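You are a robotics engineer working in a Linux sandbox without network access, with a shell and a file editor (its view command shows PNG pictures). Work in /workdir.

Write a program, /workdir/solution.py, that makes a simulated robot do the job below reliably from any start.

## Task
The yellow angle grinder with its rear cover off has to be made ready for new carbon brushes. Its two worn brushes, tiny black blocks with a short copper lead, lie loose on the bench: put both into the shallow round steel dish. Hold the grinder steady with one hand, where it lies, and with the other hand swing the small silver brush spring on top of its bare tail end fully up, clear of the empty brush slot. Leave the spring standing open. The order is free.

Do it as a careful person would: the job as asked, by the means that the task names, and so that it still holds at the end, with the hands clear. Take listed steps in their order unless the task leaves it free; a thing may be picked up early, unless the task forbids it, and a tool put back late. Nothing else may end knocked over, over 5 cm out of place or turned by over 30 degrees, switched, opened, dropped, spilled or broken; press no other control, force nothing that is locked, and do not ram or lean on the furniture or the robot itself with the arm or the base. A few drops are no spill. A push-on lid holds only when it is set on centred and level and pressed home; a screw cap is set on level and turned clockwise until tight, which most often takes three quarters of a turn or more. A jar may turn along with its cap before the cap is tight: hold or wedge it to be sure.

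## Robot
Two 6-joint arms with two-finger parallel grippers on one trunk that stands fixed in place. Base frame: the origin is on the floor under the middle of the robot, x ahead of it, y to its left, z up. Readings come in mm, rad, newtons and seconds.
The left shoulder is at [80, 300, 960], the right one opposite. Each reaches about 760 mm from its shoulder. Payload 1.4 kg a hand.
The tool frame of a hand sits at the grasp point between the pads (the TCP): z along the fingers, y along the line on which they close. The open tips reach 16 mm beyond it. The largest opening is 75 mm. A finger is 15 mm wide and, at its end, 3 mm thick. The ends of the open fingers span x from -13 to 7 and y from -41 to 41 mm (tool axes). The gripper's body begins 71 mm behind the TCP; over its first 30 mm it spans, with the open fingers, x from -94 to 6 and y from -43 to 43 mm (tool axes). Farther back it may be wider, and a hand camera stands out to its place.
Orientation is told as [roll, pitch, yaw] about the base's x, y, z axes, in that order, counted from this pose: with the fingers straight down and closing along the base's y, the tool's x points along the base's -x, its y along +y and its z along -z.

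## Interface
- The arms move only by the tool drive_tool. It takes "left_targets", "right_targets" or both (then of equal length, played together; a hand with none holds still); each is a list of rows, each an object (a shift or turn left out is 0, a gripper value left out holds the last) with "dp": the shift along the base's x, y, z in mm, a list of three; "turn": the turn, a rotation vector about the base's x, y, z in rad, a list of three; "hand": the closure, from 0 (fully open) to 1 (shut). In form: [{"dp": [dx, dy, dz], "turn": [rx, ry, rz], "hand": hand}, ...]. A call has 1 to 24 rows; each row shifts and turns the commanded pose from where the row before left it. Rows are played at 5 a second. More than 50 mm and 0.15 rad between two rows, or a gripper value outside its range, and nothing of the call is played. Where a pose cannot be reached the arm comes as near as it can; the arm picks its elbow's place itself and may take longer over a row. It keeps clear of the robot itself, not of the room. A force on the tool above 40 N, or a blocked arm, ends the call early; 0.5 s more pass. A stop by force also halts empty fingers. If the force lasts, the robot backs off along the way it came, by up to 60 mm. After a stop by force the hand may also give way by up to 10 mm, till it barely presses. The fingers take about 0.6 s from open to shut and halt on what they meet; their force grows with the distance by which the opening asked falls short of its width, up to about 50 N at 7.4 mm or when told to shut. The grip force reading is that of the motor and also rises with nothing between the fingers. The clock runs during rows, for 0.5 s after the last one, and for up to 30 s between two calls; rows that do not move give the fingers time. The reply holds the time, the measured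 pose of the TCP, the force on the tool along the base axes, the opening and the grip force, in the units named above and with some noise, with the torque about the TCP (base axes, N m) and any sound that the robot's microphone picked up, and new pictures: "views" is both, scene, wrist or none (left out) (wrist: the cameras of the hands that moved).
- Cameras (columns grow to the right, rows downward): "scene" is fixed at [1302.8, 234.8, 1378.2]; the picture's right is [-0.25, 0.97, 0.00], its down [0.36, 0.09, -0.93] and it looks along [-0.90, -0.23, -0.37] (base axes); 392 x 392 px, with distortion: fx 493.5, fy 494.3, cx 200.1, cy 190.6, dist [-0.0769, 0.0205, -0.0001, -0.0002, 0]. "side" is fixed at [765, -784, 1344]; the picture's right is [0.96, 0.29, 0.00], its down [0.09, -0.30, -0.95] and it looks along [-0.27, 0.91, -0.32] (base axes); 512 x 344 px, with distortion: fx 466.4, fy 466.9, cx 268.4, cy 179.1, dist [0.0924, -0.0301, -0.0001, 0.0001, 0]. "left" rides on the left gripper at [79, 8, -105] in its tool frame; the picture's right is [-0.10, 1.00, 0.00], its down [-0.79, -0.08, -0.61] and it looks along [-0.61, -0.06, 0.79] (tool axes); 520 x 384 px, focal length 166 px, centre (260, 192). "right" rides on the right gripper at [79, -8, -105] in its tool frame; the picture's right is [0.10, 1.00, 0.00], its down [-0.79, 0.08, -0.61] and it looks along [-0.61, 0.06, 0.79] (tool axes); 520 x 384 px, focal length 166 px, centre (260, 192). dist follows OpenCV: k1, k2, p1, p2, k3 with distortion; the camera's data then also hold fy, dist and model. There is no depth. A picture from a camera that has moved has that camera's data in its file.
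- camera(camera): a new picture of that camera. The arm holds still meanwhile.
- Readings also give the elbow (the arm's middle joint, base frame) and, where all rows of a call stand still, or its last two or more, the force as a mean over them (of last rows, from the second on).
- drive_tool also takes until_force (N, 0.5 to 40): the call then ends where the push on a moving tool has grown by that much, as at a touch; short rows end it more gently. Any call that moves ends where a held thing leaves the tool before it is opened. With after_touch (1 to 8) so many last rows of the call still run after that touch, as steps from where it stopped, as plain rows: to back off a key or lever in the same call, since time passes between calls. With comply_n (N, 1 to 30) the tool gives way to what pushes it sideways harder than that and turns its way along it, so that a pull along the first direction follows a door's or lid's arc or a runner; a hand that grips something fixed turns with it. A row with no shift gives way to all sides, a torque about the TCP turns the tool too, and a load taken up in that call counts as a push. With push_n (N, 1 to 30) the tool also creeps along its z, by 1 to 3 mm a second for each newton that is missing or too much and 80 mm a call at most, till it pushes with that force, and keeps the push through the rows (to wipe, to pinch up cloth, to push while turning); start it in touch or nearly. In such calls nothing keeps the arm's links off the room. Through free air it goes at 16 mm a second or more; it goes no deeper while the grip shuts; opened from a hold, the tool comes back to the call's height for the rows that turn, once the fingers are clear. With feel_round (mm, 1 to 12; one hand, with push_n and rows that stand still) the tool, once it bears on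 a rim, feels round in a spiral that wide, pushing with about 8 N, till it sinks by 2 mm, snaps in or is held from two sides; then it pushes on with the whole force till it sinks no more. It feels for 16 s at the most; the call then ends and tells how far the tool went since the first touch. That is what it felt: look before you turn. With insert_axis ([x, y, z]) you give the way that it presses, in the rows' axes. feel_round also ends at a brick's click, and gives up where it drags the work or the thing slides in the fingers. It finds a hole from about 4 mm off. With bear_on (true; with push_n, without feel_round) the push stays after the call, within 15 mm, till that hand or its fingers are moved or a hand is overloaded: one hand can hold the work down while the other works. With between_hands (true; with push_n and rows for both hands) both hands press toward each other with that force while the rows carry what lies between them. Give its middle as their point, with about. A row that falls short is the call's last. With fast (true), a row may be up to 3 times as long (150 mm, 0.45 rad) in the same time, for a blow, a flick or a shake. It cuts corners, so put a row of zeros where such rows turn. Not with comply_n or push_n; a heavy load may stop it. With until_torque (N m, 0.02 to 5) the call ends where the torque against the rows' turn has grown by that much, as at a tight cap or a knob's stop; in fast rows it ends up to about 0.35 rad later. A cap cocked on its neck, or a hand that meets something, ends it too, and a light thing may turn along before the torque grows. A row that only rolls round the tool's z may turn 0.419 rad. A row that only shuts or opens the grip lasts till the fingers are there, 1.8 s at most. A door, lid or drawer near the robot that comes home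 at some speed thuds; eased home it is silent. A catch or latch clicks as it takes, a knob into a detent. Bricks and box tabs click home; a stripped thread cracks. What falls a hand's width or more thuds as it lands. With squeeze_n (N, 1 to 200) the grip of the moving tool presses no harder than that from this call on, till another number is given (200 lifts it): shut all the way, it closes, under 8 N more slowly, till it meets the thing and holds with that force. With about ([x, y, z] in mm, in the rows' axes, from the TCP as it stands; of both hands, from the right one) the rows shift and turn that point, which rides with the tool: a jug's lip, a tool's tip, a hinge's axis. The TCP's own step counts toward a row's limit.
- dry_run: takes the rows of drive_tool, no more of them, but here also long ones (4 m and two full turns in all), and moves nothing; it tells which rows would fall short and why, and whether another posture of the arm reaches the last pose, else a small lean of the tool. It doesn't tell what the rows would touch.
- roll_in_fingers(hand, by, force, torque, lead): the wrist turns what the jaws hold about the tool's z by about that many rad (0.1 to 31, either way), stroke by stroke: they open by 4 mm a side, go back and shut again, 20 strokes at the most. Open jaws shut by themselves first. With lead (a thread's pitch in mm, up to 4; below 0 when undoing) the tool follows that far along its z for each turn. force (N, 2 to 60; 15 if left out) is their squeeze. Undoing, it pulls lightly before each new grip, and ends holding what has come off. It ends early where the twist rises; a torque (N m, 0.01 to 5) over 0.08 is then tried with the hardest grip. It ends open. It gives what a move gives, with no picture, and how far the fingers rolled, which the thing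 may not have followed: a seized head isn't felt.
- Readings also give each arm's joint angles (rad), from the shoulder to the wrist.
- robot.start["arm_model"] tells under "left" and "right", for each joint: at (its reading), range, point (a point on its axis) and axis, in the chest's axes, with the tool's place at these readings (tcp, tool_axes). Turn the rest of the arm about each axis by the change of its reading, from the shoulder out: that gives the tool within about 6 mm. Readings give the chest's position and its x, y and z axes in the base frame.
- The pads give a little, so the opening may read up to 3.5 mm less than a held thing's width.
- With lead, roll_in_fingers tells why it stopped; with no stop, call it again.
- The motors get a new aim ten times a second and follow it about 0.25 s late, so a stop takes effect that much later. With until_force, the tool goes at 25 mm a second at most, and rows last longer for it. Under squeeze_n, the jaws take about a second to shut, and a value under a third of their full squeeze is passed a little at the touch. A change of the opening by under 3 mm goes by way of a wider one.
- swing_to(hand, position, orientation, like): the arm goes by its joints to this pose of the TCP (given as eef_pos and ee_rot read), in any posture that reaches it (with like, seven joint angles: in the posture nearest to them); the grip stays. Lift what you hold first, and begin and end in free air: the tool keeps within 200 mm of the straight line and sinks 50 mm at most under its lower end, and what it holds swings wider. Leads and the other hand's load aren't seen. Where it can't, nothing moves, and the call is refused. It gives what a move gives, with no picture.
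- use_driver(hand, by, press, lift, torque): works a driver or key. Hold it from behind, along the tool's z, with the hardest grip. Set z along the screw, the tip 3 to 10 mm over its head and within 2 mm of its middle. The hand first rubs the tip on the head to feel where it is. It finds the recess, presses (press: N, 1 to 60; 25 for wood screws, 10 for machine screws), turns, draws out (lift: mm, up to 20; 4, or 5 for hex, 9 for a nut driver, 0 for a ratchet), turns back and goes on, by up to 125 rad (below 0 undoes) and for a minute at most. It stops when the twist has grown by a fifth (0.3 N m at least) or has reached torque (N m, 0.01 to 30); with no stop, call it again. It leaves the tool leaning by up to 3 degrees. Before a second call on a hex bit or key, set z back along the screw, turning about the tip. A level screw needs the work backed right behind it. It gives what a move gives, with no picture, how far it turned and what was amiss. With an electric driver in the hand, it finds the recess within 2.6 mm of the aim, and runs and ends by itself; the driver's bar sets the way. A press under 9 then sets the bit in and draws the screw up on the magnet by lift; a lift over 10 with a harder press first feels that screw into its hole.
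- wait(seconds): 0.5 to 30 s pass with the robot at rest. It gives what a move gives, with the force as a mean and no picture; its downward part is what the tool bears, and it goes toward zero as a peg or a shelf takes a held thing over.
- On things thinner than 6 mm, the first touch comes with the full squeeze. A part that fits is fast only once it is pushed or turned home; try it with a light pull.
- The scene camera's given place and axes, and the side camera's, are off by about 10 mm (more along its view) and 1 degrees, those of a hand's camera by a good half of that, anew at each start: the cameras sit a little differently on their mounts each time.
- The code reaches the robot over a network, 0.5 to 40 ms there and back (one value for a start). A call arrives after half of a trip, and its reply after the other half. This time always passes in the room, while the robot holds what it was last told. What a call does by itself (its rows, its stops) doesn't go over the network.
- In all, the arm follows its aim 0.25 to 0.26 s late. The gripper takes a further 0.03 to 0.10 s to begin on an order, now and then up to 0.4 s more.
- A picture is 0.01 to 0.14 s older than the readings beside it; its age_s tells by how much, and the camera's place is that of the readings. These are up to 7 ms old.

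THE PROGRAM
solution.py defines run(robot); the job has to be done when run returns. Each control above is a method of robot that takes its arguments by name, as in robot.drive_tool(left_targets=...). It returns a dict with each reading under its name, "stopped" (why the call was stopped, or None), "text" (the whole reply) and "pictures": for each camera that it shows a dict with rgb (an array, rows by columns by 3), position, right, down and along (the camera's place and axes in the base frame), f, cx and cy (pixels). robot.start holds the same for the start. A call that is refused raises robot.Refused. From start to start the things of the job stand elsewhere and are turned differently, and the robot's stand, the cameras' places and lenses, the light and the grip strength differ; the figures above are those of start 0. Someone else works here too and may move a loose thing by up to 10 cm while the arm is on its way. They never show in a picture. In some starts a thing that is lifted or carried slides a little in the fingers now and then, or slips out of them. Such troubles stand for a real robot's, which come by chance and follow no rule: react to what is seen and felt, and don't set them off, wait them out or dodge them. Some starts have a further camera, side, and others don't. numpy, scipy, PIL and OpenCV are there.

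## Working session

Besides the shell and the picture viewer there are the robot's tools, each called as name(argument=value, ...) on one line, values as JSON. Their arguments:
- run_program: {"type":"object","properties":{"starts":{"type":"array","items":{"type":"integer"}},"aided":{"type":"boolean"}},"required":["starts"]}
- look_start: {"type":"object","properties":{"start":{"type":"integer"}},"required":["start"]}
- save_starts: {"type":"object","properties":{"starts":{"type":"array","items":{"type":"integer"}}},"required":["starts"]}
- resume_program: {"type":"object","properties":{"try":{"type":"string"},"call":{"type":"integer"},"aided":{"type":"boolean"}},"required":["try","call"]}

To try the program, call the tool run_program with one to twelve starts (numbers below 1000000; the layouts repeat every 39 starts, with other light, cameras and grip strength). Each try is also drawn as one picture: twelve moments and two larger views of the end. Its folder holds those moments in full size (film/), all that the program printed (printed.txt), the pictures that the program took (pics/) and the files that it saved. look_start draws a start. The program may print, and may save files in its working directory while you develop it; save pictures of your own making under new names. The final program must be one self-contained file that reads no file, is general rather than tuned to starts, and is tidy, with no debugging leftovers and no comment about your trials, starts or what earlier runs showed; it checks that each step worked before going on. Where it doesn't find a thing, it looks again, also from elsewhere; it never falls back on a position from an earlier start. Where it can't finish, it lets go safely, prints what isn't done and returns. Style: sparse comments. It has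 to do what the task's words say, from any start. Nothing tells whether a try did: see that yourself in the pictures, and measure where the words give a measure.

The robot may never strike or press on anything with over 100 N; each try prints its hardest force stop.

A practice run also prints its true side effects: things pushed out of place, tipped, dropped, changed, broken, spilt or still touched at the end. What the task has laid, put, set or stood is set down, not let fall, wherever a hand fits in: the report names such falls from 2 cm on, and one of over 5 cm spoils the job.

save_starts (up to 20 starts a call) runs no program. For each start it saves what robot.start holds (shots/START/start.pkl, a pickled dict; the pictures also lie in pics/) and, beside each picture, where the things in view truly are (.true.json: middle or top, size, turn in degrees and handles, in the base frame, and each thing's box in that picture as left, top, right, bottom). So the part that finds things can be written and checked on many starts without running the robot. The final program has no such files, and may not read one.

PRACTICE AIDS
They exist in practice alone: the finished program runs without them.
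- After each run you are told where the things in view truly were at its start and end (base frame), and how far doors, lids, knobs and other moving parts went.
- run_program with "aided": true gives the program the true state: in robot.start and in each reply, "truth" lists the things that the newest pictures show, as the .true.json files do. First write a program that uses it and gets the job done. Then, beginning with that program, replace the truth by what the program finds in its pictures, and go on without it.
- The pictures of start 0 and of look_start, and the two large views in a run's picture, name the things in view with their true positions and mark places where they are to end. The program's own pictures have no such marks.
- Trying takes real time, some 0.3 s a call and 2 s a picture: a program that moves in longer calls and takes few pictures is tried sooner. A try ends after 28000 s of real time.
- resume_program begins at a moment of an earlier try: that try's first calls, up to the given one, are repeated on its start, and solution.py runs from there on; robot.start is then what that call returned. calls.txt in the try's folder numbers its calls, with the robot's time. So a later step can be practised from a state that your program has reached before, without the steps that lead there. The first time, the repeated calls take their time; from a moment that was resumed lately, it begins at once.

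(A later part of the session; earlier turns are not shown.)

```bash
cd /workdir; cat src/a_core.py src/b_room.py
```

```text
"""Put the worn brushes into the dish, then hold the grinder and open its brush spring.

All lengths are in mm and all angles in rad.  The arms' readings are off by
several degrees, so each arm is calibrated against its own camera as it goes.
"""
import functools

import cv2
import numpy as np
from scipy import ndimage, signal, sparse
from scipy.optimize import least_squares, minimize
from scipy.sparse.csgraph import connected_components
from scipy.spatial.transform import Rotation

UP = np.array([0.0, 0.0, 1.0])
FINGERS_DOWN = np.diag([-1.0, 1.0, -1.0])
MAX_OPENING, PUSH_OPENING, FINGER_SPHERES = 75.0, 26.0, 46
# Along a finger: z, half its thickness, and the x of its slanted edge.
FINGER_SECTIONS = [(13, 2, -7), (7, 2.5, -10), (0, 3.2, -13), (-8, 4, -20), (-17, 5, -30), (-27, 6.3, -42),
                   (-38, 7.7, -55), (-50, 9.2, -70), (-62, 11, -86)]
FINGERTIP_OUTLINE = np.array([[-5.5, 0, 14.3], [5.5, 0.3, 15.3], [5.5, 2.5, 15.3], [7.5, 6, -4.7]])

PINCH_OPENING, PINCH_POINT, TIP_CORNERS = 15.0, np.array([0.5, 0, 12.0]), ([-5.5, 5.5], [-1, 1], [15.0])

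WORKSPACE = (260, -560), (900, 520)
DISH_RADIUS, DISH_HEIGHT, DISH_FLOOR = 74.0, 41.0, 14.0
TRAVEL_GAP, RELEASE_HEIGHT, RELEASE_OPENING = 32.0, DISH_FLOOR + 16, 13.0

# The grinder's frame: the origin is the top of the spring's post, y runs toward the gear head.
GRINDER_TILT, POST_HEIGHT = np.radians(8.6), 53.0
GRINDER_AXIS = np.array([-5.0, 0.0, -25.5])
BODY_SECTIONS = np.array([[-60, 17, 28], [-40, 18, 30], [-20, 20, 32], [15, 33, 33], [32, 33, 33],
                          [50, 33, 33], [68, 33, 33], [82, 33, 33], [114, 35, 42]], float)
BODY_END, HEAD_GRIP = 123.0, (-5, 182, -15)
SPRING_SHUT, SPRING_SWING, SPRING_LENGTH, SPRING_LEVEL = np.radians(-118.5), np.radians(80), 10.1, -0.5
SPRING_OPEN, PUSH_END, FINGERTIP_THICKNESS = np.radians(74), 7.3, 2.8
# Patches on top of the tail: x from and to, y from and to, z, and how much red they show.
HOLDER_PATCHES = [(-9, 0, -5.8, -5.7, -2.8, 1), (-9, 0, -15.8, -15.7, -2.8, 1), (-9, -8.9, -14.4, -6, -2.8, 1),
                  (-0.5, -0.4, -14.4, -6, -2.8, 1), (-7.15, -2, -13.8, -7, -2.8, 0), (-8.4, -1, -17.8, -17.7, -2.8, 0),
                  (-11, -10.9, -14.4, -6, -2.8, 0), (1.5, 1.6, -14.4, -6, -2.8, 0), (-0.3, 0, 0, 0.1, 0, 1)]
TAIL_PATCHES = HOLDER_PATCHES + [(-18.5, -16, -26, 1, -4.3, 1), (6, 8.5, -22, 1, -4.3, 1), (-20, 10, -27.5, -26, -7, 1),
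                                 (-13, 3, -22, -19, -6.8, 0), (-8, -4, -3, 0, -6, 0)]


class Failure(Exception):
    """A step could not be carried out."""


# ---------------------------------------------------------------- geometry

def turn(vector):
    return Rotation.from_rotvec(vector).as_matrix()


def turn_vector(matrix):
    return Rotation.from_matrix(matrix).as_rotvec()


def unit(v):
    return v / np.linalg.norm(v, axis=-1, keepdims=True)


def wrap(angle):
    return (angle + np.pi) % (2 * np.pi) - np.pi


def heading(angle):
    return np.stack([np.cos(angle), np.sin(angle), np.zeros_like(angle)], -1)


def skew(v):
    s = np.zeros(v.shape[:-1] + (3, 3))
    s[..., 0, 1], s[..., 0, 2], s[..., 1, 2] = -v[..., 2], v[..., 1], -v[..., 0]
    return s - np.swapaxes(s, -1, -2)


def grid(*axes):
    return np.stack(np.meshgrid(*axes, indexing="ij"), -1).reshape(-1, len(axes))


def attitude(azimuth, lean, roll=0.0):
    """Tool axes with the fingers leaning out of the vertical toward the azimuth."""
    angles = np.stack(np.broadcast_arrays(azimuth, -np.asarray(lean), -np.asarray(roll)), -1)
    return Rotation.from_euler("ZYZ", angles).as_matrix() @ FINGERS_DOWN


# -------------------------------------------------------------------- arms

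class Arm:
    """Kinematics of one arm, and what has been learnt about its errors."""

    BACKLASH = np.radians([0.13, 0, 0, 0, 0, 0])

    def __init__(self, start, name):
        self.name = name
        model = start["arm_model"][name]
        chest, axes = np.array(start["chest position"]), np.array(start["chest axes"])
        self.joints = [i for i, a in enumerate(model["axis"]) if np.any(a)]
        self.zero = np.array(model["at"])[self.joints]
        self.limits = np.array(model["range"])[self.joints]
        self.points = np.array(model["point"])[self.joints] @ axes + chest
        self.axes = unit(np.array(model["axis"])[self.joints] @ axes)
        self.tcp = np.array(model["tcp"]) @ axes + chest
        self.tool = turn(turn_vector((np.array(model["tool_axes"]) @ axes).T))
        p, a = self.points, self.axes
        wrist = p[5] + a[5] * ((p[4] - p[5]) @ a[5])
        self.wrist_in_tool = (wrist - self.tcp) @ self.tool
        self.lengths = [np.linalg.norm(v) for v in (p[2] - p[1], p[3] - p[2], wrist - p[3])]
        self.shape_zero = self._shape(self.tcp, self.tool)[0]
        self.signs = np.sign([wrap(self._shape(*self.forward(self.zero + 0.05 * e)[:2])[0]
                                   - self.shape_zero) @ e for e in np.eye(6)])

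        self.q, self.play = self.zero, np.zeros(6)
        self.read(start)
        self.play = np.zeros(6)
        picture = start["pictures"][name]
        position, rotation = self.forward(self.q)[:2]
        camera = turn(turn_vector(np.array([picture[k] for k in ("right", "down", "along")]).T))
        self.focal, self.centre = picture["f"], np.array([picture["cx"], picture["cy"]]) - 0.5
        self.picture_shape = picture["rgb"].shape[:2]
        self.lens_nominal = (picture["position"] - position) @ rotation, rotation.T @ camera
        # Joint offsets, sag under gravity, shift and turn of the camera on its mount.
        self.calibration = np.zeros(18)
        self.aim = self.q.copy()

    def read(self, reply):
        self.position = np.array(reply[self.name + "_eef_pos"])
        self.rotation = Rotation.from_euler("xyz", reply[self.name + "_ee_rot"]).as_matrix() @ FINGERS_DOWN
        self.opening = reply[self.name + "_gripper_width"]
        self.force = np.array(reply[self.name + "_force"])
        q = np.array(reply[self.name + "_joint angles"])[self.joints]
        position, rotation, points, axes = self.forward(q)
        jacobian = np.vstack([np.cross(axes, position - points).T / 0.1, axes.T / 1e-3, np.eye(6) / 1e-3])
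        error = np.r_[(self.position - position) / 0.1, turn_vector(self.rotation @ rotation.T) / 1e-3, np.zeros(6)]
        q = q + np.linalg.lstsq(jacobian, error, rcond=None)[0]
        self.q, self.play = q, np.clip(self.play - (q - self.q), -self.BACKLASH, self.BACKLASH)

    def forward(self, q):
        """Tool position and axes, and each joint's point and axis."""
        rotation, shift, points, axes = np.eye(3), np.zeros(3), [], []
        for point, axis, step in zip(self.points, self.axes, turn(self.axes * (q - self.zero)[:, None])):
            points.append(rotation @ point + shift)
            axes.append(rotation @ axis)
            shift = shift + rotation @ (point - step @ point)
            rotation = rotation @ step
        return rotation @ self.tcp + shift, rotation @ self.tool, np.array(points), np.array(axes)

    def _shape(self, position, rotation):
        """The six geometric angles of the arm for tool poses, and the cosine of the elbow's bend."""
        upper, fore, hand = self.lengths
        wrist = position + rotation @ self.wrist_in_tool - self.points[0]
        azimuth = np.arctan2(wrist[..., 1], wrist[..., 0])
        out, side = heading(azimuth), heading(azimuth + np.pi / 2)
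        x, z = rotation[..., 0], rotation[..., 2]
        lean = np.arctan2((z * out).sum(-1), -z[..., 2])
        shoulder = self.points[1] - self.points[0]
        r = np.hypot(wrist[..., 0], wrist[..., 1]) - np.hypot(*shoulder[:2]) - hand * np.sin(lean)
        h = wrist[..., 2] - shoulder[2] + hand * np.cos(lean)
        stretch = (r * r + h * h - upper ** 2 - fore ** 2) / (2 * upper * fore)
        bend = np.arccos(np.clip(stretch, -1, 1))
        rise = np.arctan2(r, h) - np.arctan2(fore * np.sin(bend), upper + fore * np.cos(bend))
        across = unit(np.cross(side, z))
        roll = np.arctan2((x * np.cross(z, across)).sum(-1), (x * across).sum(-1))
        swing = np.arcsin(np.clip((z * side).sum(-1), -1, 1))
        return np.stack([azimuth, rise, bend, np.pi - lean - rise - bend, swing, roll], -1), stretch

    def inverse(self, position, rotation):
        """Motor angles that truly bring the tool to these poses, and their margin to the arm's limits."""
        shape, stretch = self._shape(position, rotation)
        q = self.zero + self.signs * wrap(shape - self.shape_zero) - self.calibration[:6] - self.play
        if q.ndim == 1:
            q = q - self.calibration[6:12] * self.levers(q)
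        margin = np.minimum(q - self.limits[:, 0], self.limits[:, 1] - q).min(-1)
        return q, np.minimum(margin, (0.975 - stretch) * 2)

    def levers(self, q):
        """How strongly the hand's weight loads each joint."""
        position, rotation, points, axes = self.forward(q)
        load = np.cross(position + rotation @ [-45.0, 0.0, -110.0] - points, -UP)
        return (load * axes).sum(1) / [400, 400, 400, 130, 55, 55]

    def true_angles(self, q):
        return q + self.calibration[:6] + self.calibration[6:12] * self.levers(q) + self.play

    def pose(self, q=None):
        return self.forward(self.true_angles(self.q if q is None else q))[:2]

    def locate(self, point):
        position, rotation = self.pose()
        return position + rotation @ point

    def lens(self):
        """The camera's place and axes in the tool frame."""
        place, axes = self.lens_nominal
        return place + self.calibration[12:15], axes @ turn(self.calibration[15:])

    def free_mask(self, opening):
        """The part of the camera's picture that the hand itself does not hide."""
        mask, (place, axes) = np.full(self.picture_shape, 255, np.uint8), self.lens()
        finger = np.array([[8, -2, 18], [-8, -2, 18], [8, 5, 18], [12, 24, -62], [14, 22, -76], [-92, -4, -66]])
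        parts = [grid([-95, 12], [-50, 50], [-88, -62]), grid([-80, -8], [-35, 35], [-150, -85])]
        for part in parts + [(finger + [0, opening / 2, 0]) * [1, side, 1] for side in (-1, 1)]:
            local = (part - place) @ axes
            pixels = local[:, :2] / np.maximum(local[:, 2:], 10) * self.focal + self.centre
            cv2.fillConvexPoly(mask, cv2.convexHull(pixels.round().astype(np.int32)), 0)
        return mask

    def azimuth(self, point):
        d = np.asarray(point) - self.points[0]
        return np.arctan2(d[..., 1], d[..., 0])


# ------------------------------------------------- pictures and calibration

class View:
    """A picture of a hand camera and the place it was taken from."""

    def __init__(self, arm, picture):
        self.arm, self.rgb, self.f, self.centre = arm, picture["rgb"], arm.focal, arm.centre
        self.q, self.opening, self.levers = arm.q + arm.play, arm.opening, arm.levers(arm.q)
        self.play = np.zeros(6)
        self.place()
        self.free = arm.free_mask(arm.opening)
        self.light = np.log(self.rgb.astype(np.float32).mean(2) + 10)

    def yellow(self):
        red, green, blue = cv2.split(self.rgb.astype(np.float32))
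        return np.clip((np.minimum(red, 1.4 * green) - blue) / (red + 25) * 4 - 1.2, 0, 1)

    def contrast(self):
        """How much more like brass and like carbon each pixel is than its surroundings."""
        ratio = np.log((self.rgb + np.float32(10)) / (cv2.medianBlur(self.rgb, 41) + np.float32(10)))
        return (ratio @ np.float32([0.9, 0.7, -0.9])).clip(-0.3, 1), (ratio @ np.float32([-1.2, -0.4, 0.6])).clip(-0.1, 0.8)

    def foreign(self):
        """How surely each pixel shows something other than the bench around it."""
        ratio = np.log((cv2.GaussianBlur(self.rgb.astype(np.float32), (0, 0), 0.6) + 4) / (cv2.medianBlur(self.rgb, 41) + 4.0))
        blue, bright = ratio[..., 2] - ratio[..., 0], ratio.mean(2)
        sign = np.max([blue / 0.16, -blue / 0.35, np.abs(bright) / 0.8], 0).clip(0, 1)
        return ndimage.grey_closing(sign.astype(np.float32), 3)

    def place(self):
        """Update the pose; return its derivatives by the joints' play and by the calibration."""
        arm = self.arm
        q = self.q + arm.calibration[:6] + arm.calibration[6:12] * self.levers + self.play
        self.tool_position, self.tool_rotation, points, axes = arm.forward(q)
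        place, lens = arm.lens()
        self.position = self.tool_position + self.tool_rotation @ place
        self.rotation = self.tool_rotation @ lens
        by_joint = np.vstack([np.cross(axes, self.position - points).T, axes.T])
        by_mount = np.zeros((6, 6))
        by_mount[:3, :3], by_mount[3:, 3:] = self.tool_rotation, self.rotation
        return by_joint, np.hstack([by_joint, by_joint * self.levers, by_mount])

    def project(self, points):
        local = (points - self.position) @ self.rotation
        depth = np.maximum(local[..., 2:], 1e-3)
        return local[..., :2] / depth * self.f + self.centre

    def rays(self, pixels):
        plane = (pixels - self.centre) / self.f
        return unit(np.concatenate([plane, np.ones_like(plane[..., :1])], -1) @ self.rotation.T)

    def sample(self, points, image=None):
        """Values of the picture at these points, and whether each point is in sight."""
        pixels = self.project(points).astype(np.float32)
        flat = pixels.reshape(-1, 2)
        padded = np.pad(flat, ((0, -len(flat) % 1024), (0, 0))).reshape(-1, 1024, 2)
        image = self.rgb if image is None else image
        values = cv2.remap(image, padded, None, cv2.INTER_LINEAR, borderMode=cv2.BORDER_REPLICATE)
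        seen = cv2.remap(self.free, padded, None, cv2.INTER_LINEAR).ravel()[:len(flat)] == 255
        values = values.reshape((-1,) + image.shape[2:])[:len(flat)]
        return values.reshape(pixels.shape[:-1] + image.shape[2:]), seen.reshape(pixels.shape[:-1])

    def on_plane(self, image, area, height):
        """The picture as it falls on a level area (rows along x), and where that area is in sight."""
        (x, y), step = area.corner, area.step
        to_room = np.array([[0, step, x], [step, 0, y], [0, 0, height]]) - np.outer(self.position, UP)
        lens = np.array([[self.f, 0, self.centre[0]], [0, self.f, self.centre[1]], [0, 0, 1]])
        warp = lens @ self.rotation.T @ to_room
        values, free = (cv2.warpPerspective(i, warp, area.shape[::-1], flags=cv2.INTER_LINEAR | cv2.WARP_INVERSE_MAP)
                        for i in (image, self.free))
        rows, columns = np.ogrid[:area.shape[0], :area.shape[1]]
        return values, (free == 255) & (warp[2, 0] * columns + warp[2, 1] * rows + warp[2, 2] > 15)


class Area:
    """A grid of cells over the bench."""

    def __init__(self, low, high, step):
        self.corner, self.step = np.array(low[:2], float), step
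        self.shape = tuple(int(n) + 1 for n in (np.array(high[:2]) - self.corner) / step)
< truncated lines 296-310 >
...]

    def __init__(self, arms):
        self.arms = arms
        self.sift = cv2.SIFT_create(1500, contrastThreshold=0.012, edgeThreshold=8, enable_precise_upscale=True)
        self.mean = np.zeros(18 * len(arms))
        self.information = np.diag(np.tile(self.SPREAD, len(arms)) ** -2.0)
        self.learnt = self.information
        self.restart()

    def restart(self):
        """Forget the features but keep what they told about the arms."""
        self.mean = np.concatenate([arm.calibration for arm in self.arms])
        self.information = self.learnt
        self.views, self.links, self.first = [], [], [0]

    def add(self, view):
        grey = cv2.cvtColor(view.rgb, cv2.COLOR_RGB2GRAY)
        grey = (255 * (grey / 255.0) ** 0.7).astype(np.uint8)
        keys, words = self.sift.detectAndCompute(grey, cv2.erode(view.free, np.ones((21, 21), np.uint8)))
        view.pixels = np.array([k.pt for k in keys]).reshape(-1, 2)
        view.words = np.sqrt(words / words.sum(1, keepdims=True)) if keys else np.zeros((0, 128))
        gaps = [np.linalg.norm(v.position - view.position) + 150 * np.linalg.norm(v.rotation - view.rotation)
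                for v in self.views]
        for i in np.argsort(gaps)[:8]:
            self.links.append(self._match(self.views[i], view) + [self.first[i], self.first[-1]])
        self.views.append(view)
        self.first.append(self.first[-1] + len(view.pixels))

    def sight_fingers(self, arm):
        """Pin the camera on its mount by where the open fingertips show in its pictures."""
        views = [v for v in self.views if v.arm is arm and v.opening > MAX_OPENING - 2]
        bright = np.percentile([v.rgb.mean(2) for v in views], 80, axis=0)
        image = ndimage.gaussian_filter(np.log(np.minimum(bright, np.percentile(bright, 60)) + 10), 0.7)
        view, k = views[0], 18 * self.arms.index(arm) + 12
        shifts = grid(np.arange(-7, 7, 0.1), np.arange(-7, 7, 0.1))
        for side in (-1, 1):
            outline = (FINGERTIP_OUTLINE + [0, MAX_OPENING / 2, 0]) * [1, side, 1]
            corners = view.project(view.tool_position + outline @ view.tool_rotation.T)
            contrast = np.zeros(len(shifts))
            for a, b in zip(corners, corners[1:]):
                normal = unit((b - a)[::-1] * [1, -1])
                normal *= np.sign(normal @ (a + b - 2 * corners.mean(0)))
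                for point in np.linspace(a, b, 9)[1:-1]:
                    outside, inside = (ndimage.map_coordinates(image, (point + n + shifts).T[::-1], order=1)
                                       for n in (normal, -normal))
                    contrast += (outside - inside) / 21
            if contrast.max() < 0.12:
                continue
            place, axes = arm.lens()
            local = (outline[1] - place) @ axes
            by_local = np.c_[np.eye(2), -local[:2] / local[2]] * view.f / local[2]
            jacobian = np.zeros((2, len(self.mean)))
            jacobian[:, k:k + 6] = by_local @ np.hstack([-axes.T, skew(local)])
            self._observe(jacobian, shifts[contrast.argmax()], 0.4)

    def level(self, slope):
        """Use the knowledge that the bench, which shows with this slope, is level."""
        jacobian = np.zeros((2, len(self.mean)))
        for view in self.views:
            k = 18 * self.arms.index(view.arm)
            jacobian[:, k:k + 18] += view.place()[1][3:5] / len(self.views)
        self._observe(jacobian, np.array([-slope[1], slope[0]]), 0.001)

    def _observe(self, jacobian, error, spread):
        error = error + jacobian @ (np.concatenate([arm.calibration for arm in self.arms]) - self.mean)
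        self.information = self.information + jacobian.T @ jacobian / spread ** 2
        self.mean = self.mean + np.linalg.solve(self.information, jacobian.T @ error / spread ** 2)

    @staticmethod
    def _match(a, b):
        none = np.zeros((0, 2), int)
        if min(len(a.words), len(b.words)) < 15:
            return none
        likeness = a.words @ b.words.T
        second, best = np.partition(likeness, -2, axis=1)[:, -2:].T
        j = likeness.argmax(1)
        i = np.nonzero((likeness.argmax(0)[j] == np.arange(len(j))) & (1 - best < 0.62 * (1 - second)) & (best > 0.9))[0]
        j = j[i]
        ra, rb, base = a.rays(a.pixels[i]), b.rays(b.pixels[j]), b.position - a.position
        plausible = np.linalg.norm(ra - rb, axis=1) < 0.15 + np.linalg.norm(base) / 50
        if np.linalg.norm(base) > 30:
            plausible &= (np.abs((unit(np.cross(base, ra)) * rb).sum(1)) < 0.15) & ((ra - rb) @ unit(base) > -0.15)
        i, j = i[plausible], j[plausible]
        if len(i) < 15:
            return none
        _, good = cv2.findEssentialMat((a.pixels[i] - a.centre) / a.f, (b.pixels[j] - b.centre) / b.f,
                                       np.eye(3), cv2.RANSAC, 0.999, 1 / a.f)
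        return none if good is None or good.sum() < 14 else np.c_[i, j][good.ravel() > 0]

    def _tracks(self):
        """For each sighting of a feature: its view, its track and its pixel."""
        links, total = np.vstack(self.links), self.first[-1]
        label = connected_components(sparse.coo_matrix((np.ones(len(links)), links.T), (total, total)), False)[1]
        view = np.repeat(np.arange(len(self.views)), np.diff(self.first))
        keep = np.unique(label * len(self.views) + view, return_index=True)[1]
        keep = keep[np.bincount(label[keep])[label[keep]] >= 2]
        track = np.unique(label[keep], return_inverse=True)[1]
        return view[keep], track, np.vstack([(v.pixels - v.centre) / v.f for v in self.views])[keep]

    def solve(self, rounds=4, doubt=1.5):
        """Refine everything; doubt is the pixel error still believed in the first round."""
        views, n = self.views, len(self.views)
        if not sum(map(len, self.links)):
            return
        index, track, seen = self._tracks()
        count, focal = track.max() + 1, views[0].f
        anchor = np.unique(track, return_index=True)[1]
        origin = np.array([v.position for v in views])[index[anchor]]
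        basis = np.array([v.rotation for v in views])[index[anchor]]
        # Each feature is a direction from its first camera and an inverse depth.
        state = np.c_[seen[anchor], np.full(count, 1e-3)]

        def blocks(jacobian, columns, width):
            return sparse.bsr_matrix((jacobian, columns, np.arange(len(columns) + 1)),
                                     shape=(2 * len(columns), width * jacobian.shape[2])).tocsr()

        for step in range(-3, rounds):
            chain = np.zeros((6 * n, 6 * n + len(self.mean)))
            for i, v in enumerate(views):
                k, rows = 6 * n + 18 * self.arms.index(v.arm), slice(6 * i, 6 * i + 6)
                chain[rows, rows], chain[rows, k:k + 18] = v.place()
            axes = np.array([v.rotation.T for v in views])[index]
            base = origin[track] - np.array([v.position for v in views])[index]
            by_state = np.concatenate([basis[track][:, :, :2], base[:, :, None]], 2)
            ray = np.einsum("nij,nj->ni", by_state, state[track]) + basis[track][:, :, 2]
            local = np.einsum("nij,nj->ni", axes, ray)
            depth = np.maximum(local[:, 2:], 0.05)
            error = (seen - local[:, :2] / depth) * focal
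            size = np.linalg.norm(error, axis=1)
            scale = max(0.6, doubt * 0.7 ** step) * (30 if step == -3 else 1)
            weight = ((local[:, 2] > 0.05) / np.sqrt(1 + (size / scale) ** 2) / 0.4)[:, None]
            by_ray = (axes[:, :2] - local[:, :2, None] / depth[:, None] * axes[:, 2:]) * (weight * focal / depth)[:, None]
            by_point, residual = by_ray @ by_state, (error * weight).ravel()
            normal = np.tile(np.diag([1.0, 1.0, 1e4]), (count, 1, 1))
            np.add.at(normal, track, by_point.transpose(0, 2, 1) @ by_point)
            inverse = sparse.bsr_matrix((np.linalg.inv(normal), np.arange(count), np.arange(count + 1))).tocsr()
            points = blocks(by_point, track, count)
            pull = points.T @ residual
            if step >= 0:
                cameras = blocks(np.concatenate([-by_ray * state[track, 2, None, None], by_ray @ skew(ray)], 2), index, n)
                mixed = cameras.T @ points
                reduced = (cameras.T @ cameras - mixed @ inverse @ mixed.T).toarray()
                prior = np.diag(np.r_[np.tile(self.PLAY, n) ** -2.0, np.zeros(len(self.mean))])
                prior[6 * n:, 6 * n:] = self.information
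                away = np.concatenate([v.play for v in views] + [arm.calibration for arm in self.arms])
                away[6 * n:] -= self.mean
                covariance = np.linalg.inv(chain.T @ reduced @ chain + prior)
                change = covariance @ (chain.T @ (cameras.T @ residual - mixed @ (inverse @ pull)) - prior @ away)
                pull = pull - mixed.T @ (chain @ change)
                for v, d in zip(views, change[:6 * n].reshape(-1, 6)):
                    v.play += d
                for arm, d in zip(self.arms, change[6 * n:].reshape(-1, 18)):
                    arm.calibration += d
            state += (inverse @ pull).reshape(-1, 3)
            state[:, 2] = state[:, 2].clip(-1e-4, 0.04)

        self.learnt = np.linalg.inv(covariance[6 * n:, 6 * n:])
        for i, v in enumerate(views):
            v.place()
            v.support = int(((index == i) & (size < 1)).sum())
# ---------------------------------------------------------------- the bench

def sweep_planes(views, area, heights):
    """For each cell the height at which the pictures agree best, and how well they agree there."""
    scores = []
    for height in heights:
        total, squares, count, count_squares = np.zeros((4,) + area.shape, np.float32)
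        for view in views:
            image, seen = view.on_plane(view.light, area, height)
            steepness = np.clip(1.5 - area.distance(view.position) / max(view.position[2] - height, 1) / 2, 0, 1)
            weight = cv2.erode(seen.astype(np.uint8), np.ones((7, 7))) * steepness.astype(np.float32)
            detail = area.blur(image, 1.6) - area.blur(image, 6)
            detail *= weight / np.sqrt(area.blur(detail ** 2, 6) + 1e-5)
            total += detail
            squares += detail ** 2
            count += weight
            count_squares += weight ** 2
        scores.append(area.blur(total ** 2 - squares, 5) / (area.blur(count ** 2 - count_squares, 5) + 1.5))
    scores = np.array(scores)
    best = scores.argmax(0).clip(1, len(heights) - 2)
    below, peak, above = (np.take_along_axis(scores, best[None] + k, 0)[0] for k in (-1, 0, 1))
    between = (above - below) / np.maximum(4 * peak - 2 * above - 2 * below, 1e-6)
    agreement = np.where(scores.max(0) > peak, 0, peak - scores.min(0).clip(0))
    return heights[best] + between.clip(-1, 1) * (heights[1] - heights[0]), agreement


def fit_bench(views, area, heights):
    """The height of the bench in the middle of the area, and its slope."""
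    relief, score = sweep_planes(views, area, heights)
    sure = score > 0.25
    if sure.mean() < 0.03:
        raise Failure("the bench is not to be seen")
    relief, design = relief[sure], np.c_[np.ones(sure.sum()), area.xy[sure] - area.xy.mean((0, 1))]
    votes = [(np.abs(relief - height) < 5).sum() for height in heights]
    plane = np.array([heights[np.argmax(votes)], 0, 0])
    for scale in (6, 5, 4, 3, 2, 2, 1.5, 1.5, 1, 1, 1):
        weight = 1 / (1 + ((design @ plane - relief) / scale) ** 2)
        plane = np.linalg.lstsq(design * weight[:, None], relief * weight, rcond=None)[0]
    return plane[0], plane[1:]


def hand_spheres(arm, opening):
    """Spheres that cover the hand (tool frame: x, y, z, radius), those of the fingers first."""
    finger = np.array([[x, radius, z, radius] for z, radius, edge in FINGER_SECTIONS
                       for x in np.linspace(edge + radius, 7 - radius, 2 + (z < -10))])
    fingers = ((finger + [0, opening / 2, 0, 0])[:, None] * [[1, 1, 1, 1], [1, -1, 1, 1]]).reshape(-1, 4)
    camera = arm.lens()[0]
    rest = [[-44, 0, -125, 40], [*arm.wrist_in_tool, 42], [*(camera + [3, 0, -4]), 17],
            [*(camera - [25, 0, 10]), 11], [*(camera - [50, 0, 15]), 11]]
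    return np.vstack([fingers, grid([-74, -44, -14], [-24, 0, 24], [-90], [22]), rest])


class Room:
    """What stands on the bench, and how far the hands are from it."""

    STEP, LEVELS = 4.0, 44

    def __init__(self, views, bench, dish, grinder):
        self.bench, self.dish, self.grinder = bench, dish, grinder
        self.area = Area(*WORKSPACE, self.STEP)
        fine = Area(*WORKSPACE, self.STEP / 2)
        relief, score = sweep_planes(views, fine, bench + np.arange(-8, 104, 4.0))
        relief = np.where(score > 0.25, relief - bench, 0)
        patches = ndimage.label((relief > 5) & (ndimage.morphological_gradient(relief, 3) < 5))[0]
        solid = ndimage.binary_dilation((patches > 0) & (np.bincount(patches.ravel())[patches] > 35))
        relief = ndimage.maximum_filter(np.where(solid, relief, 0), 2)[::2, ::2][:self.area.shape[0], :self.area.shape[1]]
        yellow = blend(views, lambda v: v.yellow, self.area, bench + 45) > 0.65
        relief = np.maximum(relief, 70 * ndimage.binary_opening(yellow, iterations=3))
        tops = np.dstack([self.area.xy, bench + relief])
        modelled = (self.area.distance(dish) < DISH_RADIUS + 14) | (self.from_grinder(tops) < 22)
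        self.relief = np.where(modelled, 0, relief)
        free = self.relief[..., None] < 4 + self.STEP * np.arange(self.LEVELS)
        self.distance = ndimage.distance_transform_edt(free, self.STEP).astype(np.float32)

    def from_grinder(self, points):
        local = (points - self.grinder[:3]) @ grinder_axes(self.grinder[3]) - GRINDER_AXIS
        x, y, z = np.moveaxis(local, -1, 0)
        distances = [np.maximum(np.hypot(x, z) - radius, np.maximum(a - y, y - b))
                     for a, b, radius in ((-80, 0, 25), (0, 100, 33), (100, 205, 41))]
        return np.min(distances + [np.maximum(np.hypot(x, y - 175) - 64, z + 18)], 0)

    def from_dish(self, points):
        radius, height = np.linalg.norm(points[..., :2] - self.dish[:2], axis=-1), points[..., 2] - self.bench
        wall = np.interp(height, [DISH_FLOOR, DISH_HEIGHT], [DISH_RADIUS - 13, DISH_RADIUS])
        return np.hypot(np.abs(radius - wall), np.maximum(height - DISH_HEIGHT, 0)) - 2

    def from_clutter(self, points):
        cells = (points - [*self.area.corner, self.bench + 4]) / self.STEP
        return ndimage.map_coordinates(self.distance, np.moveaxis(cells, -1, 0), order=1, mode="nearest")

    def gaps(self, points):
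        return np.min([self.from_grinder(points), self.from_dish(points), self.from_clutter(points)], 0)

    def in_sight(self, target, eyes):
        """Whether nothing stands between the target and each of the eyes."""
        return self.gaps(target + unit(eyes - target)[:, None] * np.c_[np.arange(24, 110, 6)]).min(1) > 3
```

```bash
cd /workdir; sed -n 292,314p src/a_core.py; cat src/c_find.py src/d_rig.py
```

```text
    def __init__(self, low, high, step):
        self.corner, self.step = np.array(low[:2], float), step
        self.shape = tuple(int(n) + 1 for n in (np.array(high[:2]) - self.corner) / step)
        self.xy = self.corner + step * np.moveaxis(np.indices(self.shape), 0, -1)

    def distance(self, point):
        return np.hypot(self.xy[..., 0] - point[0], self.xy[..., 1] - point[1])

    def blur(self, image, size):
        return cv2.GaussianBlur(np.asarray(image, np.float32), (0, 0), size / self.step)


class Survey:
    """Bundle adjustment of features, camera poses and the arms' calibration."""

    PLAY = np.radians([0.07, 0.04, 0.04, 0.06, 0.1, 0.1])
    SPREAD = np.r_[np.radians([1.5, 0.7, 0.7, 3, 2, 2]), np.radians([1e-3, 0.4, 0.3, 0.4, 0.2, 0.1]),
                   5, 5, 5, np.radians([0.6, 0.6, 0.2])]

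    def __init__(self, arms):
        self.arms = arms
        self.sift = cv2.SIFT_create(1500, contrastThreshold=0.012, edgeThreshold=8, enable_precise_upscale=True)
# ------------------------------------------------------------ finding things

def climb(score, best, steps, rounds=8, tries=150):
    """Maximise a score, which takes many guesses at once, by ever smaller random steps."""
    rng = np.random.default_rng(0)
    for k in range(rounds):
        guesses = np.vstack([best, best + rng.normal(size=(tries, len(best))) * steps * 0.65 ** k])
        scores = score(guesses)
        best = guesses[scores.argmax()]
    return best, scores.max()


def peaks(image, area, spacing, count):
    """The cells of the highest local maxima."""
    cells = np.argwhere(image == ndimage.maximum_filter(image, int(spacing / area.step) | 1))
    return [tuple(c) for c in cells[np.argsort(-image[tuple(cells.T)])[:count]]]


def blend(views, image, area, height, prior=0.1, treat=lambda plane: plane):
    """The mean of the views' images on a level plane; near and steep views count most."""
    total, weights = 0, prior
    for view in views:
        plane, seen = view.on_plane(image(view), area, height)
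        drop = max(view.position[2] - height, 1)
        distance = np.hypot(area.distance(view.position), drop)
        weight = cv2.erode(seen.astype(np.uint8), np.ones((5, 5))) * drop / distance * (200 / distance) ** 2
        total, weights = total + treat(plane) * weight, weights + weight
    return total / weights


def find_dish(views, area, bench):
    """The middle of the dish's rim, and the share of the rim that shows as an edge."""
    def edges(plane):
        across, along = np.gradient(area.blur(plane, 1.5), area.step)
        slope = across + 1j * along
        return slope ** 2 / (area.blur(np.abs(slope) ** 2, 3) + 1e-4)

    reach = (DISH_RADIUS + 6) // area.step * area.step
    offset = Area([-reach] * 2, [reach] * 2, area.step).xy @ [1, 1j]
    ring = np.exp(-(np.abs(offset) - DISH_RADIUS) ** 2 / 8)
    ring = ring * np.exp(-2j * np.angle(offset)) / ring.sum()
    best = (None, 0)
    for height in bench + DISH_HEIGHT + np.arange(-4, 5, 2):
        score = signal.fftconvolve(blend(views, lambda v: v.light, area, height, treat=edges), ring, "same").real
        if score.max() > best[1]:
            best = np.r_[area.xy.reshape(-1, 2)[score.argmax()], height], score.max()
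    return best


def grinder_axes(yaw):
    return Rotation.from_euler("ZX", np.stack([yaw, np.full_like(yaw, GRINDER_TILT)], -1)).as_matrix()


def on_grinder(pose, points):
    """Points of the grinder's own frame in the room, for one or many poses (x, y, z, yaw)."""
    return np.asarray(points) @ np.swapaxes(grinder_axes(pose[..., 3]), -1, -2) + pose[..., None, :3]


def body_score(views, poses, gap):
    """How well the yellow in the pictures ends at the outline that the grinder's body would have."""
    y, inner, outer = BODY_SECTIONS.T
    middles = on_grinder(poses, np.outer(np.r_[y, BODY_END], [0, 1, 0]) + GRINDER_AXIS)
    axis, total, weights = grinder_axes(poses[:, 3])[:, None, :, 1], 0, 1.0
    for view in views:
        side = np.cross(axis, view.position - middles)
        distance, side = np.linalg.norm(side, axis=-1, keepdims=True), unit(side)
        facing, pairs = np.cross(side, axis), []
        for radius, end in ((inner - gap, -gap), (outer + gap, gap)):
            cosine = np.minimum(radius[:, None] / distance[:, :-1], 1)
            near = middles[:, :-1] + radius[:, None] * cosine * facing[:, :-1]
            wide = radius[:, None] * np.sqrt(1 - cosine ** 2) * side[:, :-1]
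            flange = middles[:, -1:] + end * axis + 35 * facing[:, -1:] + np.c_[[-15, -5, 5, 15]] * side[:, -1:]
            pairs.append(np.hstack([near + wide, near - wide, flange]))
        yellow, seen = view.sample(np.array(pairs), view.yellow)
        weight = seen.all(0) * (200 / np.linalg.norm(pairs[0] - view.position, axis=-1)) ** 2
        total, weights = total + weight * (yellow[0] - yellow[1]), weights + weight
    return (total / weights).mean(1)


def find_grinder(views, area, bench):
    """The pose of the grinder by its yellow body, and how well it fits."""
    yellow = area.blur(blend(views, lambda v: v.yellow, area, bench + 55), 15)
    fits = []
    for cell in peaks(yellow, area, 80, 4):
        along, yaw = grid([20, 50, 80, 110], np.arange(-np.pi, np.pi, 0.2)).T
        guesses = np.c_[np.r_[area.xy[cell], bench + POST_HEIGHT] - along[:, None] * heading(yaw + np.pi / 2), yaw]
        for guess in guesses[np.argsort(-body_score(views, guesses, 14))[:4]]:
            fits.append(climb(lambda poses: body_score(views, poses, 10), guess, [12, 12, 0, 0.12], 4, 60))
    pose = max(fits, key=lambda fit: fit[1])[0]
    return climb(lambda poses: body_score(views, poses, 2.5), pose, [4, 4, 2, 0.04])


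def tail_score(views, poses, patches):
    """How well the red in the pictures correlates with that of patches on the tail."""
    points = [grid(np.arange(x0, x1, 1.2), np.arange(y0, y1, 1.2), [z], [red]) for x0, x1, y0, y1, z, red in patches]
    points, expected = np.hsplit(np.vstack(points), [3])
    total = 0
    for view in views:
        red, seen = view.sample(on_grinder(poses, points), np.sqrt(view.rgb[..., 0], dtype=np.float32))
        count = seen.sum(1, keepdims=True) + 1e-6
        a, b = (seen * (v - (v * seen).sum(1, keepdims=True) / count) for v in (red, expected.T))
        total = total + (a * b).sum(1) / np.sqrt((a * a).sum(1) * (b * b).sum(1) + 1e-6) * seen.mean(1)
    return total / len(views)


def fit_tail(views, pose, doubt=5.0):
    """The grinder's pose from close pictures of its brush holder, and how well the holder fits."""
    pose = climb(lambda poses: tail_score(views, poses, TAIL_PATCHES), pose, [doubt, doubt, 2, 0], 5, 400)[0]
    return climb(lambda poses: tail_score(views, poses, HOLDER_PATCHES), pose, [0.8, 0.8, 0.8, 0], 6)


def spring_angle(views, pose):
    """How far the spring stands open, by the silver line of its arm, and how clearly that line shows."""
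    angles = np.radians(np.arange(-6.0, 87))
    out, across = heading(SPRING_SHUT + angles)[:, None], heading(SPRING_SHUT + angles + np.pi / 2)[:, None]
    line, total = out * np.c_[np.arange(4.5, SPRING_LENGTH, 0.7)] + SPRING_LEVEL * UP, 0
    for view in views:
        own = climb(lambda poses: tail_score([view], poses, HOLDER_PATCHES), pose, [0.7, 0.7, 0, 0], 5, 60)[0]
        (middle, *beside), seen = view.sample(on_grinder(own, np.array([line + k * across for k in (0, -1.6, 1.6)])),
                                              np.log(view.rgb[..., 2] + np.float32(25)))
        total = total + (seen.all(0) * (middle - np.max(beside, 0))).mean(1)
    return angles[total.argmax()], total.max() / len(views)


def spots(image, area, size, reach, rank):
    """How far the image stands out from a ring round each cell, of which the highest rank - 1 places may be taken."""
    image = area.blur(image, size)
    shifts = np.round(reach * heading(np.arange(12) * np.pi / 6)[:, :2] / area.step)
    ring = np.sort([ndimage.shift(image, shift, order=0, mode="nearest") for shift in shifts], 0)
    return image - ring[-rank].clip(0)


def find_brushes(views, area, bench, count=8):
    """Places where a brass terminal shows beside a carbon block, as (score, block, terminal), the best first."""
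    heights = bench + np.arange(2, 17, 1.5)
    brass = np.array([spots(blend(views, lambda v: v.contrast[0], area, h, 0.2), area, 1, 8, 1) for h in heights])
    carbon = spots(blend(views, lambda v: v.contrast[1], area, bench + 2.5, 0.2), area, 1.5, 11, 2)
    found = []
    for cell in peaks(brass.max(0), area, 18, 8 * count):
        near = np.where(area.distance(area.xy[cell]) < 14, carbon, 0)
        score = np.sqrt(max(brass.max(0)[cell] * near.max(), 0))
        found.append((score, np.r_[area.xy.reshape(-1, 2)[near.argmax()], bench],
                      np.r_[area.xy[cell], heights[brass[(...,) + cell].argmax()]]))
    return sorted(found, key=lambda f: -f[0])[:count]


def carve(views, terminal, bench):
    """The true middle of a brush's terminal, and the other points round it that no picture shows as bare bench."""
    points = np.r_[terminal[:2], bench] + grid(*[np.arange(-17.5, 18, 1.25)] * 2, np.arange(1.5, 19, 1.25))
    samples = [view.sample(points, view.foreign) for view in views]
    solid = np.min([np.where(seen, value, 1) for value, seen in samples], 0) > 0.6
    points = points[solid & (np.sum([seen for _, seen in samples], 0) >= 2)]
    near = points[np.linalg.norm(points - terminal, axis=1) < 3.5]
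    if len(near) > 8:
        terminal = near.mean(0)
    return terminal, points[np.linalg.norm(points - terminal, axis=1) > 4.5]
# ------------------------------------------------------------ moving the arms

class Rig:
    """Moves the arms in the calibrated frame and takes their pictures."""

    EASE = np.array([1, 0.2, 1, 1.5, 1, 0]) ** 2
    TRAIL = np.radians([[-0.2, -0.65, -0.45, -0.15, -0.4, -0.3], [0.15, 0.7, 0, 0.45, 0.25, 0.3]])
    SLACK = np.radians([0.15, 0, 0.05, 0.15, 0.15, 0])

    def __init__(self, robot):
        self.robot = robot
        self.right, self.left = Arm(robot.start, "right"), Arm(robot.start, "left")
        self.survey = Survey([self.right, self.left])
        self.reply, self.room = robot.start, None
        self.rng = np.random.default_rng(0)

    def other(self, arm):
        return self.left if arm is self.right else self.right

    def drive(self, arm, aims, opening=None, rest=1, **options):
        """Play a path of motor angles; return whether it ran to its end."""
        poses = [arm.forward(q)[:2] for q in [arm.aim, *aims]]
        rows = [{"dp": (b[0] - a[0]).tolist(), "turn": turn_vector(b[1] @ a[1].T).tolist()}
                for a, b in zip(poses, poses[1:])]
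        rows += [{"dp": [0, 0, 0]} for _ in range(rest)]
        if opening is not None:
            rows[0]["hand"] = float(np.clip(1 - opening / MAX_OPENING, 0, 1))
        for k in range(0, len(rows), 24):
            self.reply = self.robot.drive_tool(**{arm.name + "_targets": rows[k:k + 24]}, **options)
            self.right.read(self.reply)
            self.left.read(self.reply)
            if self.reply["stopped"] or "out of reach" in self.reply["text"]:
                arm.aim = arm.q.copy()
                return False
        if len(aims):
            arm.aim = np.array(aims[-1])
        return True

    def sweep(self, arm, *stations, step=35.0, **options):
        """Go through these motor angles along straight lines in joint space, in rows of at most that step."""
        aims = [arm.aim]
        for q in stations:
            for n in range(1, 400):
                leg = np.linspace(aims[-1], q, n + 1)
                poses = [arm.forward(a)[:2] for a in leg]
                if all(np.linalg.norm(b[0] - a[0]) < step and np.linalg.norm(turn_vector(b[1] @ a[1].T)) < 0.13
                       for a, b in zip(poses, poses[1:])):
                    break
            aims.extend(leg[1:])
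        return self.drive(arm, aims[1:], **options)

    def clearances(self, arm, position, rotation, opening):
        """For each tool pose and each sphere of the hand and forearm, its gap to the things and to the bench."""
        def spheres(of, at, axes, width):
            hand = hand_spheres(of, width)
            wrist = at + axes @ of.wrist_in_tool
            forearm = wrist[..., None, :] + np.c_[[50, 110]] * unit(of.points[1] + 60 * UP - wrist)[..., None, :]
            centres = at[..., None, :] + hand[:, :3] @ np.swapaxes(axes, -1, -2)
            return np.concatenate([centres, forearm], -2), np.r_[hand[:, 3], 36, 36]

        centres, radii = spheres(arm, position, rotation, opening)
        partner = self.other(arm)
        gaps = self.room.gaps(centres)
        for centre, radius in zip(*spheres(partner, *partner.pose(), partner.opening)):
            if radius > 8:
                gaps = np.minimum(gaps, np.linalg.norm(centres - centre, axis=-1) - radius - 5)
        return gaps - radii, centres[..., 2] - self.room.bench - radii

    def clearance(self, arm, position, rotation, opening=MAX_OPENING):
        return np.minimum(*self.clearances(arm, position, rotation, opening)).min(-1)

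    def travel(self, arm, q, opening=None):
        """Go to these motor angles, up and over whatever is in the way."""
        def gap(a, b):
            poses = [arm.pose(x) for x in np.linspace(a, b, 2 + int(np.abs(a - b).max() / 0.04))]
            return self.clearance(arm, *map(np.array, zip(*poses)), max(arm.opening, opening or 0)).min()

        def lowest(a, b):
            rise = -arm.signs[1] * np.eye(6)[1]
            for k in np.arange(0, 0.6, 0.02):
                if gap(a + k * rise, b + k * rise) > TRAVEL_GAP:
                    return a + k * rise, b + k * rise
            raise Failure("there is no free way for the %s arm" % arm.name)

        start, end = lowest(lowest(arm.aim, arm.aim)[0], lowest(q, q)[0])
        return ((np.array_equal(start, arm.aim) or self.sweep(arm, start, step=16, rest=0))
                and self.sweep(arm, end, opening=opening, rest=2 * np.array_equal(end, q))
                and (np.array_equal(end, q) or self.sweep(arm, q, step=12, rest=2)))

    def glide(self, arm, position, rotation, step=8.0, **options):
        """Go to a nearby pose along a straight line, leading each joint by what its friction takes."""
        start, axes = arm.pose()
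        shares = np.linspace(0, 1, 2 + int(np.linalg.norm(position - start) / step))[1:]
        swing = turn_vector(rotation @ axes.T)
        aims, margins = zip(*(arm.inverse(start + s * (position - start), turn(s * swing) @ axes) for s in shares))
        change = aims[-1] - arm.q
        lead = np.where(np.abs(change) > np.radians(0.2), np.where(change > 0, self.TRAIL[1], self.TRAIL[0]), arm.aim - arm.q)
        return min(margins) > -0.03 and self.sweep(arm, *(aims + lead), **{"rest": 2, **options})

    def nudge(self, arm, shift, point, **options):
        """Shift a point of the tool a little, sparing the joints that stick most."""
        position, rotation, points, axes = arm.forward(arm.true_angles(arm.q))
        jacobian = np.cross(axes, position + rotation @ point - points).T
        change = 0.7 * self.EASE * (jacobian.T @ np.linalg.solve(jacobian * self.EASE @ jacobian.T + 300 * np.eye(3), shift))
        way = np.sign(change) * (np.abs(change) > np.radians(0.08))
        slack = np.clip(self.SLACK - way * (arm.aim - arm.q), 0, np.radians(0.3))
        return self.sweep(arm, arm.aim + change + way * slack, step=6, **options)

    def settle(self, arm, target, point, tolerance=1.0):
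        """Bring a point of the tool onto a nearby target; return how far off it stays."""
        for _ in range(12):
            error = target - arm.locate(point)
            size = np.linalg.norm(error)
            if size < tolerance or not self.nudge(arm, error * min(1, 8 / size), point):
                break
        return np.linalg.norm(target - arm.locate(point))

    def look(self, arm):
        view = View(arm, self.robot.camera(camera=arm.name)["pictures"][arm.name])
        self.survey.add(view)
        return view

    def attitudes(self, arm, point, count):
        """A wide choice of tool axes for work at this point."""
        swing, lean, roll = self.rng.uniform([-1.1, 0, -2], [1.1, 1.5, 2], (count, 3)).T
        return attitude(arm.azimuth(point) + swing, lean, roll)

    def strain(self, arm, position, rotation, opening, allowance, comfort=20):
        """A cost that grows near the arm's limits and near obstacles; the fingers may come closer by the allowance."""
        q, margin = arm.inverse(position, rotation)
        cost, k = np.full(len(q), np.inf), margin > 0
        things, bench = self.clearances(arm, position[k], rotation[k], opening)
        things[:, :FINGER_SPHERES] += allowance
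        gap = np.minimum(things.min(1), bench[:, FINGER_SPHERES:].min(1))
        cost[k] = np.where(gap < 0, np.inf, 1.5 * (0.9 - q[k, 2]).clip(0) ** 2 + 0.3 * (1 - margin[k] / 0.1).clip(0)
                           + 2 * (1 - gap / comfort).clip(0) ** 2)
        return cost

    def vantage(self, arm, target, directions, distances, extent, steepness=0.6, bias=np.zeros(3)):
        """Motor angles for a close, open view of the target from a direction unlike the given ones."""
        n, rng = 12000, self.rng
        elevation = np.arcsin(rng.uniform(np.sin(steepness), 1, n))[:, None]
        direction = heading(rng.uniform(-np.pi, np.pi, n)) * np.cos(elevation) + UP * np.sin(elevation)
        distance = rng.uniform(*distances, n)
        rotation = self.attitudes(arm, target, n)
        place, lens = arm.lens()
        position = target + direction * distance[:, None] - rotation @ place
        q, margin = arm.inverse(position, rotation)
        local = -np.einsum("ni,nij->nj", direction, rotation @ lens)
        depth = np.maximum(local[:, 2], 0.01)
        pixels = local[:, :2] / depth[:, None] * arm.focal + arm.centre
        room_in_picture = ndimage.distance_transform_edt(np.pad(arm.free_mask(arm.opening), 1))
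        room_in_picture = ndimage.map_coordinates(room_in_picture, pixels.T[::-1] + 1, order=0)
        good = np.nonzero((margin > 0.04) & (room_in_picture > extent * arm.focal / distance / depth ** 1.5))[0]
        good = good[self.clearance(arm, position[good], rotation[good], arm.opening) > 24]
        good = good[self.room.in_sight(target, target + direction[good])]
        if not len(good):
            return None, None
        novelty = np.min([np.linalg.norm(direction - d, axis=1) for d in directions] + [np.full(n, 0.65)], 0)
        cost = np.log(distance * depth ** 0.5) - 2.5 * novelty + 0.08 * np.abs(q - arm.q).max(1) - direction @ bias
        best = good[cost[good].argmin()]
        return arm.inverse(position[best], rotation[best])[0], direction[best]

    def inspect(self, arm, target, count, distances=(90, 260), extent=30, **preferences):
        """Take pictures of the target from several sides."""
        views, directions = [], []
        for _ in range(count):
            q, direction = self.vantage(arm, target, directions, distances, extent, **preferences)
            if q is not None and self.travel(arm, q):
                views.append(self.look(arm))
                directions.append(direction)
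        self.survey.solve()
        return views
```

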